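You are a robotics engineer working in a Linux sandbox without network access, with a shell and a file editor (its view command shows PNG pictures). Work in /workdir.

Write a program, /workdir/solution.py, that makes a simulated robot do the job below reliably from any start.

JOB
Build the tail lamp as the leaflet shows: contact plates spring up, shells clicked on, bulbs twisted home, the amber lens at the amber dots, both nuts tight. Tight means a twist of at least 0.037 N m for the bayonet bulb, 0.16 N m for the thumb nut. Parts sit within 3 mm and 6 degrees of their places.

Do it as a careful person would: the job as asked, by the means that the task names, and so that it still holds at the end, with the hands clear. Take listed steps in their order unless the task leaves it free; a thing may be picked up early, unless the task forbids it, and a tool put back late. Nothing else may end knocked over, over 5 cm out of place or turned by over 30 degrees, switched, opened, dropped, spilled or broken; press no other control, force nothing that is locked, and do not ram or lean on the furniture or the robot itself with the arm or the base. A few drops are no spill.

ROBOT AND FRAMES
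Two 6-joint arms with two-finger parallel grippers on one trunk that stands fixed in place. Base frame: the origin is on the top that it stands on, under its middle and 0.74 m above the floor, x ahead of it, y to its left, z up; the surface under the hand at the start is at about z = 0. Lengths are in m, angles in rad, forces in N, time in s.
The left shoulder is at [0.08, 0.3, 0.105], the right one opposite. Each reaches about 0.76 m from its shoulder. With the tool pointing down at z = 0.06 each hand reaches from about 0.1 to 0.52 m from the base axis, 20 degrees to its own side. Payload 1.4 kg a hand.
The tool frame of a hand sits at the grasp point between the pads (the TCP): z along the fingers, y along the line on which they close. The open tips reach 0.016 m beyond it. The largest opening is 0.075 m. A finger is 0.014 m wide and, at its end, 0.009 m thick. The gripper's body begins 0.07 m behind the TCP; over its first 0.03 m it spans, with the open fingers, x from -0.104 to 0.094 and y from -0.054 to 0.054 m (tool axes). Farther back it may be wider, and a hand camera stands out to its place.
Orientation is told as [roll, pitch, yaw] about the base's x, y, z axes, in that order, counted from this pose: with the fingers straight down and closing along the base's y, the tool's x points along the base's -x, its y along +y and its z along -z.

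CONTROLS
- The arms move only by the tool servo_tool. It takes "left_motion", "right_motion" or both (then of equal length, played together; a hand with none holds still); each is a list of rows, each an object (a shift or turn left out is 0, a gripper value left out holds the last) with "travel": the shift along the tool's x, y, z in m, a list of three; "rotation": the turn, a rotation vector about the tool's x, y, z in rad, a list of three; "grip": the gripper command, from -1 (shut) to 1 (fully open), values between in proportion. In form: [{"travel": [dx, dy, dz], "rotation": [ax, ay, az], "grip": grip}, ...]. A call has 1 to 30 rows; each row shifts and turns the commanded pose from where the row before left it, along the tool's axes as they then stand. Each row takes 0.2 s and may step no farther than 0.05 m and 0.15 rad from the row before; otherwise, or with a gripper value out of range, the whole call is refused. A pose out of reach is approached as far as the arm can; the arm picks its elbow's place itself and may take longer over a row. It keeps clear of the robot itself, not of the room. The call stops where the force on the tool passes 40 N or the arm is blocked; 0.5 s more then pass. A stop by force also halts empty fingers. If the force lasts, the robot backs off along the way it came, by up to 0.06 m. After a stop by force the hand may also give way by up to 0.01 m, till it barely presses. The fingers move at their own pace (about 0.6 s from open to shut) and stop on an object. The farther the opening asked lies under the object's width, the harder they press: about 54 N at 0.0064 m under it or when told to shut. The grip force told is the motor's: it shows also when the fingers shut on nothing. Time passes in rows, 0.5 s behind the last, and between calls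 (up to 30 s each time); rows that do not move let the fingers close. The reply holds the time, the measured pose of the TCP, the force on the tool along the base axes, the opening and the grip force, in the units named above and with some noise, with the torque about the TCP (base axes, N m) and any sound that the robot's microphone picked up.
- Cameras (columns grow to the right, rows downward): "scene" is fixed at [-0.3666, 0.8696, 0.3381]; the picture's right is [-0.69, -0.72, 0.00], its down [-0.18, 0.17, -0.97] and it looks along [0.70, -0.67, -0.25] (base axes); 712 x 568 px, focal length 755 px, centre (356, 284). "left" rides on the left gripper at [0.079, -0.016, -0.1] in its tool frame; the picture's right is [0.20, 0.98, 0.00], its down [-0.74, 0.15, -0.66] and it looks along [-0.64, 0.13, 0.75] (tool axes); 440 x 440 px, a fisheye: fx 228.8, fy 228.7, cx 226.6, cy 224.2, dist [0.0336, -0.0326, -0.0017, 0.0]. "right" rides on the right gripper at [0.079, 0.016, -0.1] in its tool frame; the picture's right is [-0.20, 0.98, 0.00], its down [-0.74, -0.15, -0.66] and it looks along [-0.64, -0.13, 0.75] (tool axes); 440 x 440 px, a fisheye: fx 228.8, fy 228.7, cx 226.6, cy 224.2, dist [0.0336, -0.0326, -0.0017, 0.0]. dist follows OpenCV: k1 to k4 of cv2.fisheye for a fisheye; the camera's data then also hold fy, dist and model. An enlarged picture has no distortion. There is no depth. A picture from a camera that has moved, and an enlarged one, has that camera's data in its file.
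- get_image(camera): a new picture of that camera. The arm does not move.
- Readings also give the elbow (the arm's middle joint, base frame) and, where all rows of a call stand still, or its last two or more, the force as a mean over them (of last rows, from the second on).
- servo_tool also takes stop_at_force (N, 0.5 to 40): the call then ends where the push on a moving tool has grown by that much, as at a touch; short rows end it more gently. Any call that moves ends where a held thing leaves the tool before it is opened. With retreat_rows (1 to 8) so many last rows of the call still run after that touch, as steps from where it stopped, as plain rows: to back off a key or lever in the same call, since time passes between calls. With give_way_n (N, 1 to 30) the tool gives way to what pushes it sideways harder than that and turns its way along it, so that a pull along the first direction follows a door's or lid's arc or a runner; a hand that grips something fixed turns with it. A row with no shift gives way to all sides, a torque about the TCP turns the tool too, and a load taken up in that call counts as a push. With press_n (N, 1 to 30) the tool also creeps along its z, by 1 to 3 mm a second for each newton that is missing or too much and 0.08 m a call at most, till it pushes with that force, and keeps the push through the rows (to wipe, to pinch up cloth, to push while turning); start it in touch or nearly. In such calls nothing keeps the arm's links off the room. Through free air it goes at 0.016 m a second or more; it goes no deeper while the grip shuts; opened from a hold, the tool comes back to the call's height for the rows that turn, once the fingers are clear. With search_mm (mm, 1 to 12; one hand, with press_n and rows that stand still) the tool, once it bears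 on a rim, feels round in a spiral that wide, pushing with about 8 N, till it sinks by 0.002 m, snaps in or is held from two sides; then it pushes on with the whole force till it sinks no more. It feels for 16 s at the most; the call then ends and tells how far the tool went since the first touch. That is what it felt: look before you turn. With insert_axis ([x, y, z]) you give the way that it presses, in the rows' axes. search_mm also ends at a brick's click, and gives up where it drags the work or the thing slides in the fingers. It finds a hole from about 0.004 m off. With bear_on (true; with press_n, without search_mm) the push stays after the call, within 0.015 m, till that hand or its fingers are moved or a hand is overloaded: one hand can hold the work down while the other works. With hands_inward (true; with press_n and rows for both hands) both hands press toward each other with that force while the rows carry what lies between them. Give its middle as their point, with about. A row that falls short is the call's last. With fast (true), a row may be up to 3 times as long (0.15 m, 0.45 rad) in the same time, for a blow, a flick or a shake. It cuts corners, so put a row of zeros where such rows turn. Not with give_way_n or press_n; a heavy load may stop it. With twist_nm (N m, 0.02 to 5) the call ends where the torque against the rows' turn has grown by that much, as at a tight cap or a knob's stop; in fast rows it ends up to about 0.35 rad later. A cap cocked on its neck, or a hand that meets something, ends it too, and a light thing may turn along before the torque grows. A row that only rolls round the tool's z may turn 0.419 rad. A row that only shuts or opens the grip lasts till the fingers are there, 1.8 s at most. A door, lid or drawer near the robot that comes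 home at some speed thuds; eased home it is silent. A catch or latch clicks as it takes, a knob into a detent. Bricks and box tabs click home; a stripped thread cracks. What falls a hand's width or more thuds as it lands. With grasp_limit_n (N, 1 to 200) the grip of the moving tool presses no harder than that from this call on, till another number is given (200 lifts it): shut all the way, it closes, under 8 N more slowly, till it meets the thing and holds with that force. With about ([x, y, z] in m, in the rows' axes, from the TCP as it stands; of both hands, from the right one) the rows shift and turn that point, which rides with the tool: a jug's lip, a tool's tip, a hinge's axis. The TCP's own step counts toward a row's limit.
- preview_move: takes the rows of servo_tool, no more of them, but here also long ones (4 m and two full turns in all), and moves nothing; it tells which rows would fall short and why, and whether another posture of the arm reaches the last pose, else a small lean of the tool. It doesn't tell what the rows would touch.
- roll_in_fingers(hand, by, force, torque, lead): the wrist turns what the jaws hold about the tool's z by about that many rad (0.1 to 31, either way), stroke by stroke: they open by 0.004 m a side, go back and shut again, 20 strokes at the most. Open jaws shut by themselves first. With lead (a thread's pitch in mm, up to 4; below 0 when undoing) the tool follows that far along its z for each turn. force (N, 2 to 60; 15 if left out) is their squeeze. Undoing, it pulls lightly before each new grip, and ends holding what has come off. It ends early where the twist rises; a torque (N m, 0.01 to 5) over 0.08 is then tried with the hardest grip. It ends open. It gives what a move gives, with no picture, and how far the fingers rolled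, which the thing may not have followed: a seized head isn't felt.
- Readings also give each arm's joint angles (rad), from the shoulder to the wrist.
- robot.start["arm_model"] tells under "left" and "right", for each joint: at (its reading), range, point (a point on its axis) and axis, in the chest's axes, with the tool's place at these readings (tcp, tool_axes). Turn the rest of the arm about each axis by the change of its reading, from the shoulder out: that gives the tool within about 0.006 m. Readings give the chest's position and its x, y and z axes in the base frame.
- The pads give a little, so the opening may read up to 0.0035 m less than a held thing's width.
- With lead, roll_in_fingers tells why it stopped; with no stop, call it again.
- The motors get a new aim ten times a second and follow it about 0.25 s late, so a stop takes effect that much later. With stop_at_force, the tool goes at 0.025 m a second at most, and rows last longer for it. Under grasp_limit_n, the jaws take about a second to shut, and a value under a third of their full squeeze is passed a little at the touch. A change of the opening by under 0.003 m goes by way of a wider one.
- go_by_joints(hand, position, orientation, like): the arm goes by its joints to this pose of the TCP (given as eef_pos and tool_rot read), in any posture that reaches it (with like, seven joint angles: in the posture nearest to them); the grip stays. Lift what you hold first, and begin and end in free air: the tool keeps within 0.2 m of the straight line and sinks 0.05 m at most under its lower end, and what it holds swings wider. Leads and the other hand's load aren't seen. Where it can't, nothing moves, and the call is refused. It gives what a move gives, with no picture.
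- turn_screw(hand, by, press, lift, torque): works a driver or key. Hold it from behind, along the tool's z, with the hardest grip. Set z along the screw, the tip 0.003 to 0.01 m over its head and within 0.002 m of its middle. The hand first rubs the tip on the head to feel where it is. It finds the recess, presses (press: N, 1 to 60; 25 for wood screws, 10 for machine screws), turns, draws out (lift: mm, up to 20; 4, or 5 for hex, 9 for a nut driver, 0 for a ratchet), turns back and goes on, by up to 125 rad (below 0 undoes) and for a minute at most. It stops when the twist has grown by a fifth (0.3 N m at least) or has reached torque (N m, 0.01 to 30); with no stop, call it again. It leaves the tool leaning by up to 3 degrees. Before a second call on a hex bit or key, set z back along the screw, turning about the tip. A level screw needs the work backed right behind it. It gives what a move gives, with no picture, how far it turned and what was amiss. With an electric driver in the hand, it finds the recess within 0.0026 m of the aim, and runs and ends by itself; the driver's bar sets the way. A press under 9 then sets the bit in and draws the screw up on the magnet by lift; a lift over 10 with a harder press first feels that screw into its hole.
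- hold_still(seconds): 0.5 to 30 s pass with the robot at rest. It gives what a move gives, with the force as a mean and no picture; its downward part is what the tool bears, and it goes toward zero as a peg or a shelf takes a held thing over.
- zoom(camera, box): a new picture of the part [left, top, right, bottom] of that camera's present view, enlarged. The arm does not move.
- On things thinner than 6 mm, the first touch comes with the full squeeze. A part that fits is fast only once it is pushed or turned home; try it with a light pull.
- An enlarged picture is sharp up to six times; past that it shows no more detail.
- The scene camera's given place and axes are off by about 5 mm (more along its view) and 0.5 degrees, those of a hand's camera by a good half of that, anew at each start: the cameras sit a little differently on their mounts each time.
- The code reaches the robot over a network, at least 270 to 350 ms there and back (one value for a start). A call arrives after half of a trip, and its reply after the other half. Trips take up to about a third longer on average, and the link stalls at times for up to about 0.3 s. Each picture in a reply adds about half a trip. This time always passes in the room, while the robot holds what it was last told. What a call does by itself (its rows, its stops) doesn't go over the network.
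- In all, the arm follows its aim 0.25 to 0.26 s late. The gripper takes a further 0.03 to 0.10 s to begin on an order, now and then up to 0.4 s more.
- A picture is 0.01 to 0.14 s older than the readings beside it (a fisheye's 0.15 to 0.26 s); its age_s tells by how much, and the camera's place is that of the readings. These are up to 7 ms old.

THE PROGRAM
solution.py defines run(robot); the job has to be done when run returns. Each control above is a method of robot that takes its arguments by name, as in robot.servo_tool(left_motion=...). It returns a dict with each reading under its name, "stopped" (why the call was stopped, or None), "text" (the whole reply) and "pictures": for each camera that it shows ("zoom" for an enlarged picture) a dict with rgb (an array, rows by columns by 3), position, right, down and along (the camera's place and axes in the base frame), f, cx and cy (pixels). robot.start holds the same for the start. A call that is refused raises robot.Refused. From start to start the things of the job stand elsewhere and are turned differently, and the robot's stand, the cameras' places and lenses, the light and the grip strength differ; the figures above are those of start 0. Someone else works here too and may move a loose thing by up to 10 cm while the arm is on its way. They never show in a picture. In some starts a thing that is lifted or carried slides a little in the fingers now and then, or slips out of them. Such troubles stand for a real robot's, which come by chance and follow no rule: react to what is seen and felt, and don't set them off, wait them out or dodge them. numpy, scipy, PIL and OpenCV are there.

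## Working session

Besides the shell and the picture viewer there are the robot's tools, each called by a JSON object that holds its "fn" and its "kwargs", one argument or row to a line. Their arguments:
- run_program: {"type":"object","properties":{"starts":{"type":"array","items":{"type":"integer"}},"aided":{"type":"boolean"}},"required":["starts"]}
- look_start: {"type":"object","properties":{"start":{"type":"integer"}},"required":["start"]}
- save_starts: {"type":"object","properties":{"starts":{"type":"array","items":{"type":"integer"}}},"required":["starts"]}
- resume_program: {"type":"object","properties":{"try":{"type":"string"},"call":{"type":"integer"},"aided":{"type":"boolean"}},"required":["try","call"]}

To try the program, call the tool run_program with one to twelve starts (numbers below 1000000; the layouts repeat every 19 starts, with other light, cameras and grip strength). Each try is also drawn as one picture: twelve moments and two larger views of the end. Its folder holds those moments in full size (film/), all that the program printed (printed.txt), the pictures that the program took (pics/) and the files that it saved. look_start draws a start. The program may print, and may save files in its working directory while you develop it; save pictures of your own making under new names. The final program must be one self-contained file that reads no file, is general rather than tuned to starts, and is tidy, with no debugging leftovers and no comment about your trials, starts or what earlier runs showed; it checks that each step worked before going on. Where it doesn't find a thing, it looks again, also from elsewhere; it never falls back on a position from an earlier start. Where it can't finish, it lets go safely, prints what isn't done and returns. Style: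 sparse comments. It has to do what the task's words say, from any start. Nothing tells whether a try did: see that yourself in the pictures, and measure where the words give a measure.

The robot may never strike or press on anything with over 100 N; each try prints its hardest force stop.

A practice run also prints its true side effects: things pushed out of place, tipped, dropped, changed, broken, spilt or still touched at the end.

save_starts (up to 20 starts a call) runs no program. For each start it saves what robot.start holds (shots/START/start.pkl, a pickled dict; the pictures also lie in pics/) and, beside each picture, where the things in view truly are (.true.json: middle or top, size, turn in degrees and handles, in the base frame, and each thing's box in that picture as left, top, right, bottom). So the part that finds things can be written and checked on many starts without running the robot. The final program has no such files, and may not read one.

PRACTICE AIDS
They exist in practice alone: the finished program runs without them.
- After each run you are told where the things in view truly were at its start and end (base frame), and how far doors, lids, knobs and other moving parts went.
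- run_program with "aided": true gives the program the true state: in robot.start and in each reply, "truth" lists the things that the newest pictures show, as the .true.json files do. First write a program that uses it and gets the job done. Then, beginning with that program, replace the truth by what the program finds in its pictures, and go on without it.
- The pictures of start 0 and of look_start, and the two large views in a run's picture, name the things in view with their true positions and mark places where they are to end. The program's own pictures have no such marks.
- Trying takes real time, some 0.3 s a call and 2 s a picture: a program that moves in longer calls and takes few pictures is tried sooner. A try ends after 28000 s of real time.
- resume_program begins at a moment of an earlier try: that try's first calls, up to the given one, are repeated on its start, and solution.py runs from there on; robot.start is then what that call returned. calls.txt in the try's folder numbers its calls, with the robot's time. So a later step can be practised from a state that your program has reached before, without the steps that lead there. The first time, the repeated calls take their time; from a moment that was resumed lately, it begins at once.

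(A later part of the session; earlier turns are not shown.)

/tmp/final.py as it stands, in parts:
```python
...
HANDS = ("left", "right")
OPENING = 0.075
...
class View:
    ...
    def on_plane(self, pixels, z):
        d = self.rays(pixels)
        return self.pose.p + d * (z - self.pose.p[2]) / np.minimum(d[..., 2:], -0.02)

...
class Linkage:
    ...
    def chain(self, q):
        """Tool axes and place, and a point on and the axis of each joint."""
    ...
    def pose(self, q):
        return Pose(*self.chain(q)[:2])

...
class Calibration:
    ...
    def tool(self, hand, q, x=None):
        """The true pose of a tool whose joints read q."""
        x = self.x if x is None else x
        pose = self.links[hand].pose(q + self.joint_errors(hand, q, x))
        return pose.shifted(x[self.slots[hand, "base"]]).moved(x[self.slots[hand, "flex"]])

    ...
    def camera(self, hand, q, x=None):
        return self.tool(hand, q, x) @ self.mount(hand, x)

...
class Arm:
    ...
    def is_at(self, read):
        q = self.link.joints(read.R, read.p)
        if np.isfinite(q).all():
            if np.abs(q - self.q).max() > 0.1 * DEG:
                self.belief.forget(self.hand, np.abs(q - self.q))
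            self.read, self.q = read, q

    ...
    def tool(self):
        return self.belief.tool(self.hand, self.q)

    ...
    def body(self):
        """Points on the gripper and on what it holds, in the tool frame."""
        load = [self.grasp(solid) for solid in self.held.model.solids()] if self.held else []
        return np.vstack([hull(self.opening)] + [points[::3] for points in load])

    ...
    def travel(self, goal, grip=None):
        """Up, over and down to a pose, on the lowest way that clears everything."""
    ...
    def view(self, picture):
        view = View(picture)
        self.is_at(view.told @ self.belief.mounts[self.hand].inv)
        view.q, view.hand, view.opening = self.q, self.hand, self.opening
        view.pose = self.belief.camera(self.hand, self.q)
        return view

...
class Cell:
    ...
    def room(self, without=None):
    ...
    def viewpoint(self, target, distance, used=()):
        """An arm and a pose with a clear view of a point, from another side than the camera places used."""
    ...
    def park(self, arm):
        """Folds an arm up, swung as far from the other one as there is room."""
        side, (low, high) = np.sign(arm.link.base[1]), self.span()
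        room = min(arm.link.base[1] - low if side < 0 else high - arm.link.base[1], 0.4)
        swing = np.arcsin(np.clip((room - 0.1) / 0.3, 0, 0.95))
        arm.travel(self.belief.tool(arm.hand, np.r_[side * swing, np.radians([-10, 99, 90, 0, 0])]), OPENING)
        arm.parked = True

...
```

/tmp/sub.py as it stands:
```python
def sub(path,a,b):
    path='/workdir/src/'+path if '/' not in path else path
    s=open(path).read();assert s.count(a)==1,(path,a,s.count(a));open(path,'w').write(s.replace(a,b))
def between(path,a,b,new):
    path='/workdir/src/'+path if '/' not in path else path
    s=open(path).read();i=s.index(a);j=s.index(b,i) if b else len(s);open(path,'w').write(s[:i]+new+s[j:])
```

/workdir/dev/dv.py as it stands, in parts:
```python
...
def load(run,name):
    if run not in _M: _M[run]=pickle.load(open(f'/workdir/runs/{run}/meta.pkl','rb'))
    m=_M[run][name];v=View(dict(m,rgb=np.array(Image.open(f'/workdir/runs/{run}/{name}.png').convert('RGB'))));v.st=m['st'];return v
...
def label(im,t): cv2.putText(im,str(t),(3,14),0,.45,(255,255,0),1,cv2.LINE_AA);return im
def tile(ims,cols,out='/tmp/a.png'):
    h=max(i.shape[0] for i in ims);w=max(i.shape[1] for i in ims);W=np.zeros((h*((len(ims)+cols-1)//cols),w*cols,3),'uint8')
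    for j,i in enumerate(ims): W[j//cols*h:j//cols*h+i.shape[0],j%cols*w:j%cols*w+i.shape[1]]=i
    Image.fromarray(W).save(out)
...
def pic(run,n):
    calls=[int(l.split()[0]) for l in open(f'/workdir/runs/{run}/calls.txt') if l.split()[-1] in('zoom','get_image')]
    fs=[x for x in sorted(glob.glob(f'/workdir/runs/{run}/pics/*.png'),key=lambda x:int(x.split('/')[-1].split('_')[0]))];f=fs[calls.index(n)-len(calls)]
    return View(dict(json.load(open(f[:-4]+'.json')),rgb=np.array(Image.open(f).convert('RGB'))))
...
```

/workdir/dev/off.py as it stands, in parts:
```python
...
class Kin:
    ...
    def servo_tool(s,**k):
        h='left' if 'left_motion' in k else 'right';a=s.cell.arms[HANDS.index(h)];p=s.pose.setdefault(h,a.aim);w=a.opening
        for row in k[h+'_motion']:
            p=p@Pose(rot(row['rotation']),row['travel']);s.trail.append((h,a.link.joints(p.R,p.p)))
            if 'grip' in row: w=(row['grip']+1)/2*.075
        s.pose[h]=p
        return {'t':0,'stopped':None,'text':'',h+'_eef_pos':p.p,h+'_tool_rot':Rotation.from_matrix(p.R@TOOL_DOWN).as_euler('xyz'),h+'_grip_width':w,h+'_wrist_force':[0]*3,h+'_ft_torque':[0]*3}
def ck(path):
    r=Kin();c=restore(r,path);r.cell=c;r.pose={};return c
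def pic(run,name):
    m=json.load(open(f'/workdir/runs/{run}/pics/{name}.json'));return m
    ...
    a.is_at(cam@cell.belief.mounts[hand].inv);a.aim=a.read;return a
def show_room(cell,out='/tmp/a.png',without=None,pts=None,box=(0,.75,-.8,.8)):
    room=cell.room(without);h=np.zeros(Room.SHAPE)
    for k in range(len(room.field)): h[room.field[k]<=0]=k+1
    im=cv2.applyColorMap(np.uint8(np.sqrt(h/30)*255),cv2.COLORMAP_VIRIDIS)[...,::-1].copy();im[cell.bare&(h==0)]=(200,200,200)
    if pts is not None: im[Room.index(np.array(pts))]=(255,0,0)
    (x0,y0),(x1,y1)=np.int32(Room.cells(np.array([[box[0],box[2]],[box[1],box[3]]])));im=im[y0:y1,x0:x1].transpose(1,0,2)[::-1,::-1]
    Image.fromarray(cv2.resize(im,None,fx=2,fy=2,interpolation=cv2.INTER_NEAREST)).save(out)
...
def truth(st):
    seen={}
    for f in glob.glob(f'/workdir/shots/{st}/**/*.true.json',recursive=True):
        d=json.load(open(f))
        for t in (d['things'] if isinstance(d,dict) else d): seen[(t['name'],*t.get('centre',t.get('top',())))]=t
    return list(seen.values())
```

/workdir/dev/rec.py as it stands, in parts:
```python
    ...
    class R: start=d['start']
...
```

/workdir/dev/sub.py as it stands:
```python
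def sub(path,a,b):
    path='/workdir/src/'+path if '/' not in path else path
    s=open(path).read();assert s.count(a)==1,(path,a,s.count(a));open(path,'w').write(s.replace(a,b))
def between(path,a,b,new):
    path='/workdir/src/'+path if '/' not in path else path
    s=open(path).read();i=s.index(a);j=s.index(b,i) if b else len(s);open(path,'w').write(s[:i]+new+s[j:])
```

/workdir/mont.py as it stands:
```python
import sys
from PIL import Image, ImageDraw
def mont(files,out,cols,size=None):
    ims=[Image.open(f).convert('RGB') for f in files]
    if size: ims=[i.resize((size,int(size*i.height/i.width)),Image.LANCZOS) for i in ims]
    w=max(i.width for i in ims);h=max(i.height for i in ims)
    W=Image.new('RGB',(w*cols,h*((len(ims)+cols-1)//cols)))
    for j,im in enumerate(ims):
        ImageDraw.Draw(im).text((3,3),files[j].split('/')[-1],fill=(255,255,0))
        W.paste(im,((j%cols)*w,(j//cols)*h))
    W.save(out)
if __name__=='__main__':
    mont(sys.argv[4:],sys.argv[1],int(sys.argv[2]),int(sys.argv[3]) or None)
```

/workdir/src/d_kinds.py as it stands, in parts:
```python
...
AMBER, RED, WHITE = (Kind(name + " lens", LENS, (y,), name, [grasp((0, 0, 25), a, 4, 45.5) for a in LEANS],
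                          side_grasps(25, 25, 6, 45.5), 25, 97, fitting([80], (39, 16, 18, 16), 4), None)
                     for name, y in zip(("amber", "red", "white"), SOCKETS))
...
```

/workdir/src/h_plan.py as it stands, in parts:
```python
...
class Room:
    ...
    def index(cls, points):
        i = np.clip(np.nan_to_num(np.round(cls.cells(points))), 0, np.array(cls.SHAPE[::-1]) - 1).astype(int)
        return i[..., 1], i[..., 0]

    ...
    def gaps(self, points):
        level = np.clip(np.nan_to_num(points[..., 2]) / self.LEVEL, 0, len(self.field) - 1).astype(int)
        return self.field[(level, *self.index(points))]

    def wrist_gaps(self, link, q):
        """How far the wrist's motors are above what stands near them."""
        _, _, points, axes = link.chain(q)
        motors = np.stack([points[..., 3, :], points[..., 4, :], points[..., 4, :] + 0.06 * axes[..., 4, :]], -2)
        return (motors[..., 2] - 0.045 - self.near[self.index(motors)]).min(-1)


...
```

```bash
cd /workdir; ls runs/029_start40/ runs/029_start40/pics | head -40 | tr '\n' ' '; ls runs/029_start40/pics/*true* | head -3; ls runs/029_start40/film; ls shots/2 shots/2/pics; python3 - <<'E'
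import json
d=json.load(open('/workdir/shots/2/pics/000_scene.true.json'))
for t in (d['things'] if isinstance(d,dict) else d): print(t['name'],t.get('centre'),t.get('size'),t.get('yaw'))
E
```

```text
runs/029_start40/: calls.txt ck_bezel0.pkl ck_bulb-66.pkl ck_bulb0.pkl ck_bulb66.pkl ck_lens-66.pkl ck_lens0.pkl ck_lens66.pkl ck_nut-125.pkl ck_nut125.pkl ck_plate-66.pkl ck_plate0.pkl ck_plate66.pkl ck_shell-66.pkl ck_shell0.pkl ck_shell66.pkl ck_survey.pkl film film.png fit log.txt pics printed.txt solution.py  runs/029_start40/pics: 000_left.json 000_left.png 000_right.json 000_right.png 000_scene.json 000_scene.png 003_left.json 003_left.png 005_left.json 005_left.png 008_left.json 008_left.png 012_left.json 00_0s.png
01_40s.png
02_101s.png
03_157s.png
04_241s.png
05_377s.png
06_537s.png
07_831s.png
08_980s.png
09_1148s.png
10_1434s.png
11_1621s.png
shots/2:
pics
start.pkl

shots/2/pics:
000_left.json
000_left.png
000_left.true.json
000_right.json
000_right.png
000_right.true.json
000_scene.json
000_scene.png
000_scene.true.json
bulb contact plate [0.161, 0.04, 0.007] [0.027, 0.028, 0.014] 96.0
bulb contact plate [0.157, -0.033, 0.025] [0.027, 0.028, 0.014] -130.0
bulb contact plate [0.25, -0.104, 0.007] [0.027, 0.028, 0.014] 55.0
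amber lens [0.44, -0.09, 0.031] [0.052, 0.052, 0.061] 47.0
red lens [0.444, 0.18, 0.031] [0.052, 0.052, 0.061] -174.0
white lens [0.586, 0.008, 0.031] [0.052, 0.052, 0.061] -113.0
bezel [0.479, -0.64, 0.017] [0.276, 0.058, 0.005] -96.0
socket shell [0.292, -0.035, 0.017] [0.038, 0.038, 0.033] 1.0
bayonet bulb [0.186, -0.418, 0.019] [0.019, 0.019, 0.037] 14.0
socket shell [0.372, 0.0, 0.017] [0.038, 0.038, 0.033] -95.0
bayonet bulb [0.143, -0.504, 0.019] [0.019, 0.019, 0.037] -91.0
socket shell [0.24, -0.197, 0.017] [0.038, 0.038, 0.033] 46.0
bayonet bulb [0.315, -0.584, 0.019] [0.019, 0.019, 0.037] 60.0
thumb nut [0.239, -0.425, 0.008] [0.024, 0.024, 0.015] -136.0
thumb nut [0.386, -0.603, 0.008] [0.024, 0.024, 0.015] -16.0
bulb block [0.26, -0.575, 0.009] [0.136, 0.036, 0.017] -90.0ls: cannot access 'runs/029_start40/pics/*true*': No such file or directory
```

```bash
cd /workdir; cat > /tmp/a.py <<'E'
exec(open('/workdir/dev/dv.py').read())
ims=[]
for n in (359,435,440,447):
    v=pic('029_start40',n);ims.append(label(cv2.resize(np.uint8(255*(v.rgb/255)**.7),(440,440)),n))
tile(ims,4,'/tmp/b.png')
E
python3 /tmp/a.py; sed -n '434,440p' runs/029_start40/calls.txt | cut -c1-200; grep -h "^43[3-8] " runs/029_start40/log.txt | cut -c1-250 | grep -v fit
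```

```text
434 929.9 s servo_tool
435 930.4 s get_image
436 931.0 s zoom
437 940.5 s servo_tool
438 951.0 s servo_tool
439 952.6 s servo_tool
440 952.9 s zoom
433   r 14 t924 [ 124.5 -485.8  129. ] F [ 2 -3  2] Tz-0.11 w74.8   
434   l 22 t930 [539.2  27.4  98.7] F [ 8 -7  2] Tz0.05 w74.6   
436    recognised white lens 0.69 (array([586.5,  31.5,   3.3]), 1)
436 ## take white lens [586.5  31.5  30.6] tilt 0 right cost 2.9 lean 43 final 0
437   l 20 t940 [222.1 341.3 126.2] F [4 0 1] Tz-0.06 w74.6   
438   r 30 t951 [578.7  26.4 108.4] F [1 1 2] Tz-0.08 w67.3   
```

View /tmp/b.png

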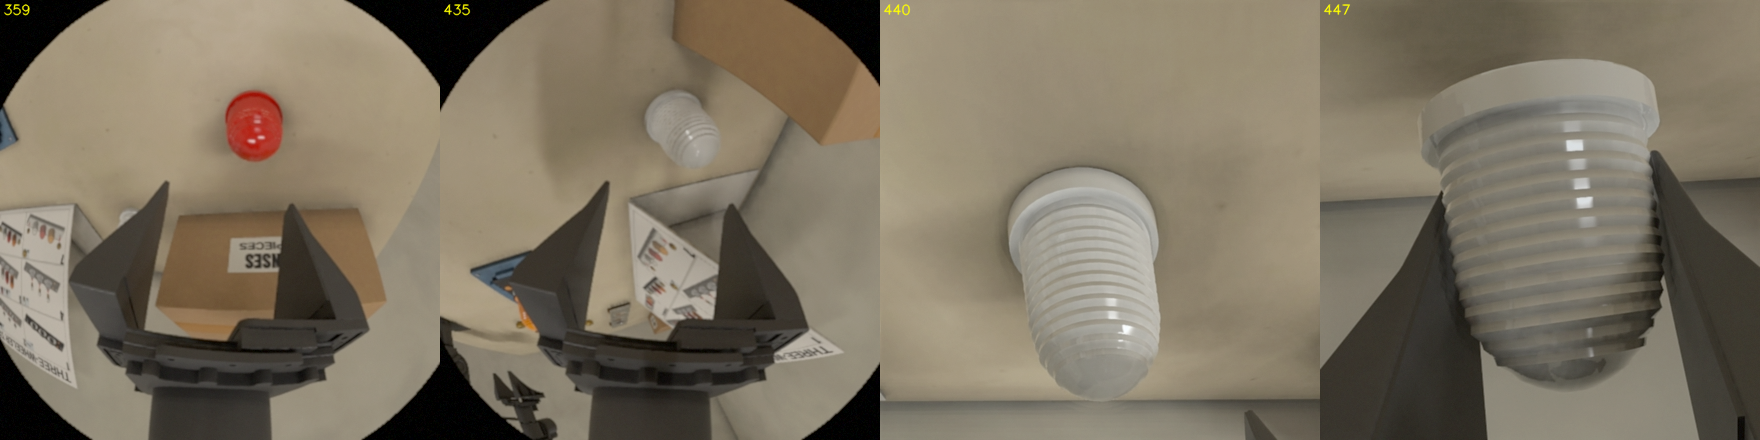

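```bash
cd /workdir; cat > /tmp/a.py <<'E'
exec(open('/workdir/dev/off.py').read())
for st in range(19):
    for t in truth(st):
        if 'carton' in t['name'] and st in(2,7,11,13,0,3): print(st,t['name'],t['centre'],t['size'],t['yaw'])
c=ck('029_start40/ck_lens0.pkl');th=[t for t in c.things if t.kind is WHITE][0]
v=globals()['case']('/workdir/runs/029_start40/fit/436_lens.pkl')[0]
exec(open('/workdir/dev/dv.py').read().split('MODELS=')[1].split('\n',1)[1])
v=pic('029_start40',435);a=c.arms[0];v=a.view(dict(json.load(open(sorted(glob.glob('/workdir/runs/029_start40/pics/*.json'))[0])),rgb=v.rgb,position=v.told.p,right=v.told.R[:,0],down=v.told.R[:,1],along=v.told.R[:,2]));a.aim=a.read
print('corner',v.on_plane(np.array([[673-440,40],[822-440,143.]]),0)*1000,'tool',a.tool.p*1000,np.degrees(a.q))
c.robot.trail=[];c.park(a);room=c.room();P_=[]
for h,q in c.robot.trail:
    pts=c.belief.tool(h,q)(a.body());_,_,J,ax=a.link.chain(q);i=room.gaps(pts).argmin();print(np.round(np.degrees(q)),'tcp',np.round(c.belief.tool(h,q).p*1000),'gap %.0f'%(room.gaps(pts).min()*1000),np.round(pts[i]*1000),'far',np.round(pts[pts[:,0].argmax()]*1000),'wr %.0f'%(room.wrist_gaps(a.link,q)*1000))
E
python3 /tmp/a.py
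```

```text
3 taped shell carton [0.555, -0.37, 0.043] [0.18, 0.12, 0.085] -95.0Traceback (most recent call last):
  File "/tmp/a.py", line 6, in <module>
    v=globals()['case']('/workdir/runs/029_start40/fit/436_lens.pkl')[0]
      ~~~~~~~~~~~~~~~~~^^^^^^^^^^^^^^^^^^^^^^^^^^^^^^^^^^^^^^^^^^^^^^
  File "<string>", line 52, in case
  File "<string>", line 20, in pic
FileNotFoundError: [Errno 2] No such file or directory: '/workdir/runs/029_start40/pics/436.json'
```

```bash
cd /workdir; python3 - <<'E'
exec(open('/workdir/dev/sub.py').read())
between('dev/off.py','def pic(run,name)','def show_room','''def put_at(cell,run,n,hand):
    v=pic(run,n);a=cell.arms[HANDS.index(hand)];a.is_at(v.told@cell.belief.mounts[hand].inv);a.aim=a.read;v.q,v.hand,v.opening=a.q,hand,a.opening;v.pose=cell.belief.camera(hand,a.q);return a,v
def show_trail(c,a,without=None):
    room=c.room(without)
    for h,q in c.robot.trail:
        pts=c.belief.tool(h,q)(a.body());i=room.gaps(pts).argmin();print(np.round(np.degrees(q)),'tcp',np.round(c.belief.tool(h,q).p*1000),'gap %.0f'%(room.gaps(pts).min()*1000),np.round(pts[i]*1000),'wr %.0f'%(room.wrist_gaps(a.link,q)*1000))
''')
E
cat > /tmp/a.py <<'E'
exec(open('/workdir/dev/off.py').read())
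c=ck('029_start40/ck_lens0.pkl');th=[t for t in c.things if t.kind is WHITE][0]
a,v=put_at(c,'029_start40',359,'left');print('before',v.on_plane(np.array([[178,215],[356,209.]]),0)*1000)
a,v=put_at(c,'029_start40',435,'left')
print('corner',v.on_plane(np.array([[673-440,40],[822-440,143.]]),0)*1000,'tool',a.tool.p*1000,np.degrees(a.q))
c.park(a);show_trail(c,a)
E
python3 /tmp/a.py
```

```text
before [[564.69 105.67   0.  ]
 [558.03 343.57   0.  ]]
corner [[577.81  99.33   0.  ]
 [920.38 -29.62   0.  ]] tool [538.49  26.37  98.96] [-36.85  41.72  43.2   60.26   0.99  62.13]Traceback (most recent call last):
  File "/tmp/a.py", line 6, in <module>
    c.park(a);show_trail(c,a)
    ~~~~~~^^^
  File "/workdir/src/i_cell.py", line 95, in park
    arm.travel(self.belief.tool(arm.hand, np.r_[side * swing, np.radians([-10, 99, 90, 0, 0])]), OPENING)
    ~~~~~~~~~~^^^^^^^^^^^^^^^^^^^^^^^^^^^^^^^^^^^^^^^^^^^^^^^^^^^^^^^^^^^^^^^^^^^^^^^^^^^^^^^^^^^^^^^^^^^
  File "/workdir/src/g_arm.py", line 202, in travel
    self.follow(max(routes, key=lambda route: route[0])[1], grip)
    ~~~~~~~~~~~^^^^^^^^^^^^^^^^^^^^^^^^^^^^^^^^^^^^^^^^^^^^^^^^^^
  File "/workdir/src/g_arm.py", line 212, in follow
    self.steer(np.vstack([self.q, np.column_stack([np.interp(at, rows, joint) for joint in path.T])]), grip)
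    ~~~~~~~~~~^^^^^^^^^^^^^^^^^^^^^^^^^^^^^^^^^^^^^^^^^^^^^^^^^^^^^^^^^^^^^^^^^^^^^^^^^^^^^^^^^^^^^^^^^^^^^^
  File "/workdir/src/g_arm.py", line 122, in steer
    ended = self.play([self.aim] * (grip is not None) + aims + aims[-1:] * 2, grip, **options)
  File "/workdir/src/g_arm.py", line 89, in play
    reply = self.cell.call("servo_tool", **{self.hand + "_motion": rows[i:i + 30]}, **options)
  File "/workdir/src/i_cell.py", line 25, in call
    arm.update(reply)
    ~~~~~~~~~~^^^^^^^
  File "/workdir/src/g_arm.py", line 48, in update
    self.opening, self.angles = reply[self.hand + "_grip_width"], list(reply[self.hand + "_joint angles"])
                                                                       ~~~~~^^^^^^^^^^^^^^^^^^^^^^^^^^^^^
KeyError: 'left_joint angles'
```

```bash
cd /workdir; python3 - <<'E'
exec(open('/workdir/dev/sub.py').read())
sub('dev/off.py',"h+'_grip_width':w,","h+'_grip_width':w,h+'_joint angles':[0]*7,")
E
python3 /tmp/a.py
```

```text
before [[564.69 105.67   0.  ]
 [558.03 343.57   0.  ]]
corner [[577.81  99.33   0.  ]
 [920.38 -29.62   0.  ]] tool [538.49  26.37  98.96] [-36.85  41.72  43.2   60.26   0.99  62.13]
[-37.  42.  43.  60.   1.  62.] tcp [538.  26.  99.] gap 37 [538. -58. 202.] wr 219
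[-36.  41.  40.  64.   1.  61.] tcp [535.  33. 112.] gap 39 [539. -51. 215.] wr 233
[-33.  38.  44.  66.   0.  57.] tcp [529.  68. 115.] gap 20 [578.  75. 118.] wr 239
[-30.  35.  48.  68.   0.  53.] tcp [519. 103. 117.] gap 20 [567. 115. 118.] wr 245
[-27.  31.  52.  69.   0.  49.] tcp [506. 136. 120.] gap 26 [556. 140. 122.] wr 250
[-24.  28.  56.  71.   0.  45.] tcp [491. 166. 123.] gap 36 [539. 177. 122.] wr 254
[-21.  24.  60.  73.   0.  41.] tcp [473. 195. 125.] gap 46 [542. 139. 224.] wr 258
[-18.  21.  64.  74.   0.  37.] tcp [454. 221. 127.] gap 51 [533. 174. 224.] wr 261
[-15.  18.  67.  76.   0.  33.] tcp [432. 245. 128.] gap 56 [520. 209. 222.] wr 263
[-12.  14.  71.  78.  -0.  29.] tcp [409. 266. 129.] gap 68 [504. 242. 220.] wr 264
[-9. 11. 75. 79. -0. 25.] tcp [385. 284. 130.] gap 90 [485. 272. 218.] wr 265
[-6.  8. 79. 81. -0. 21.] tcp [360. 300. 131.] gap 108 [464. 301. 215.] wr 265
[-4.  5. 82. 83. -0. 17.] tcp [335. 313. 131.] gap 103 [222. 322. 251.] wr 264
[-1.  1. 86. 85. -0. 13.] tcp [309. 324. 130.] gap 82 [200. 319. 255.] wr 262
[ 2. -2. 90. 86. -0.  9.] tcp [283. 331. 129.] gap 60 [180. 315. 258.] wr 260
[ 5. -5. 94. 88. -0.  5.] tcp [257. 336. 128.] gap 38 [160. 310. 232.] wr 256
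[ 8. -9. 97. 90. -0.  1.] tcp [232. 339. 126.] gap 20 [142. 302. 233.] wr 252
[ 10. -10.  99.  90.  -0.  -0.] tcp [220. 340. 125.] gap 10 [130. 319. 234.] wr 250
[ 10. -10.  99.  90.  -0.  -0.] tcp [220. 340. 125.] gap 10 [130. 319. 234.] wr 250
[ 10. -10.  99.  90.  -0.  -0.] tcp [220. 340. 125.] gap 10 [130. 319. 234.] wr 250
```

```bash
cd /workdir; cat > /tmp/a.py <<'E'
exec(open('/workdir/dev/off.py').read())
c=ck('029_start40/ck_lens0.pkl');th=[t for t in c.things if t.kind is WHITE][0]
a,v=put_at(c,'029_start40',359,'left');print('top',v.on_plane(np.array([[156,305],[386,299.]]),.13)*1000)
a,v=put_at(c,'029_start40',435,'left');print(v.pose.p)
for z in(0,.13):print('corner',v.on_plane(np.array([[673-440,0],[673-440,40],[750-440,90],[822-440,143.],[860-440,60]]),z)*1000)
c=ck('029_start40/ck_lens0.pkl');th=[t for t in c.things if t.kind is WHITE][0];a=c.arms[0];print(a.tool.p,a.parked)
arm,tool=c.viewpoint(th.middle,.08);print(tool.p);arm.travel(tool,OPENING);show_trail(c,arm)
E
python3 /tmp/a.py; python3 mont.py /tmp/b.png 2 800 runs/029_start40/film/07_831s.png runs/029_start40/film/08_980s.png
```

```text
top [[545.79 110.1  130.  ]
 [550.02 337.95 130.  ]]
[0.49 0.13 0.16]
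corner [[572.7  132.34   0.  ]
 [577.81  99.33   0.  ]
 [672.64  57.68   0.  ]
 [920.38 -29.62   0.  ]
 [902.98 159.96   0.  ]]
corner [[508.72 128.21 130.  ]
 [509.76 121.51 130.  ]
 [529.02 113.05 130.  ]
 [579.32  95.32 130.  ]
 [575.79 133.82 130.  ]]
[0.22 0.34 0.13] True
[0.54 0.03 0.1 ]
[ 10. -10.  99.  90.   0.   1.] tcp [219. 343. 126.] gap 10 [130. 322. 249.] wr 251
[ 10. -10.  94.  95.   0.   2.] tcp [219. 344. 145.] gap 10 [133. 304. 254.] wr 270
[ 7. -7. 89. 95.  1.  5.] tcp [242. 343. 153.] gap 29 [148. 323. 260.] wr 280
[ 4. -3. 85. 93.  1.  9.] tcp [272. 340. 157.] gap 52 [171. 318. 286.] wr 286
[ 1.  0. 80. 92.  1. 13.] tcp [299. 334. 160.] gap 74 [192. 324. 286.] wr 292
[-2.  4. 76. 90.  1. 17.] tcp [326. 325. 164.] gap 96 [214. 327. 285.] wr 296
[-5.  7. 71. 89.  1. 21.] tcp [353. 313. 166.] gap 114 [455. 315. 265.] wr 300
[-8. 11. 67. 88.  1. 25.] tcp [380. 298. 168.] gap 95 [480. 288. 256.] wr 302
[-11.  14.  62.  87.   1.  29.] tcp [405. 280. 170.] gap 74 [500. 259. 261.] wr 304
[-13.  18.  58.  86.   1.  33.] tcp [429. 260. 171.] gap 56 [517. 226. 266.] wr 305
[-16.  21.  53.  84.   1.  37.] tcp [452. 237. 172.] gap 49 [532. 193. 269.] wr 305
[-19.  25.  48.  83.   1.  41.] tcp [473. 212. 172.] gap 46 [543. 157. 272.] wr 304
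[-22.  28.  44.  82.   1.  45.] tcp [491. 184. 172.] gap 38 [533. 227. 252.] wr 303
[-25.  32.  39.  81.   1.  49.] tcp [508. 154. 172.] gap 31 [557. 160. 174.] wr 300
[-28.  36.  35.  79.   1.  53.] tcp [521. 122. 171.] gap 18 [569. 136. 173.] wr 297
[-31.  39.  30.  78.   1.  57.] tcp [532.  88. 170.] gap 12 [581.  97. 175.] wr 293
[-35.  43.  25.  77.   1.  61.] tcp [540.  52. 169.] gap 26 [581.  72. 258.] wr 288
[-37.  45.  25.  74.   1.  64.] tcp [542.  25. 155.] gap 35 [538. -59. 259.] wr 273
[-37.  42.  37.  65.   0.  63.] tcp [541.  25. 121.] gap 35 [538. -59. 224.] wr 240
[-37.  42.  42.  60.   0.  63.] tcp [541.  26. 102.] gap 34 [539. -58. 206.] wr 221
[-37.  42.  42.  60.   0.  63.] tcp [541.  26. 102.] gap 34 [539. -58. 206.] wr 221
[-37.  42.  42.  60.   0.  63.] tcp [541.  26. 102.] gap 34 [539. -58. 206.] wr 221
```

View /tmp/b.png

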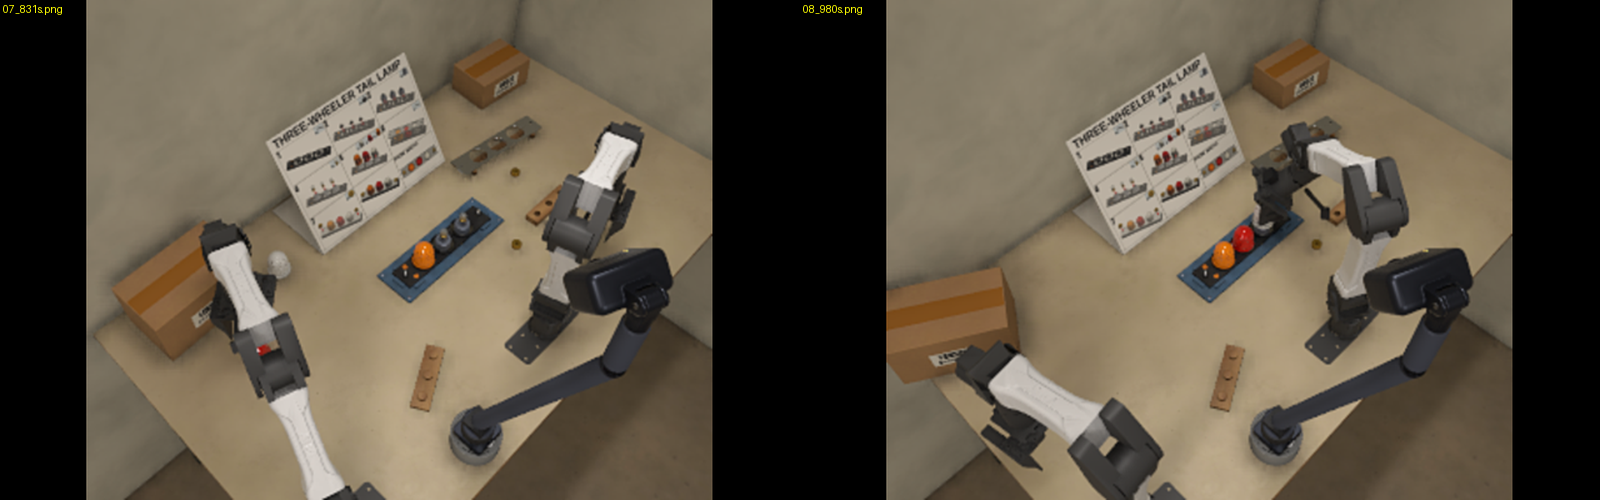

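```bash
cd /workdir; ls; wc -l src/*.py
```

```text
__pycache__
dev
ev.sh
lg.sh
mk.sh
mont.py
old
pics
runs
shots
solution.py
src
start0
tab.py
   100 src/a_base.py
   225 src/b_vision.py
   221 src/c_models.py
    96 src/d_kinds.py
    65 src/e_kin.py
    82 src/f_belief.py
   276 src/g_arm.py
   169 src/h_plan.py
   105 src/i_cell.py
   210 src/j_survey.py
   142 src/k_examine.py
    95 src/l_handle.py
   250 src/m_fit.py
    97 src/n_job.py
  2133 total
```

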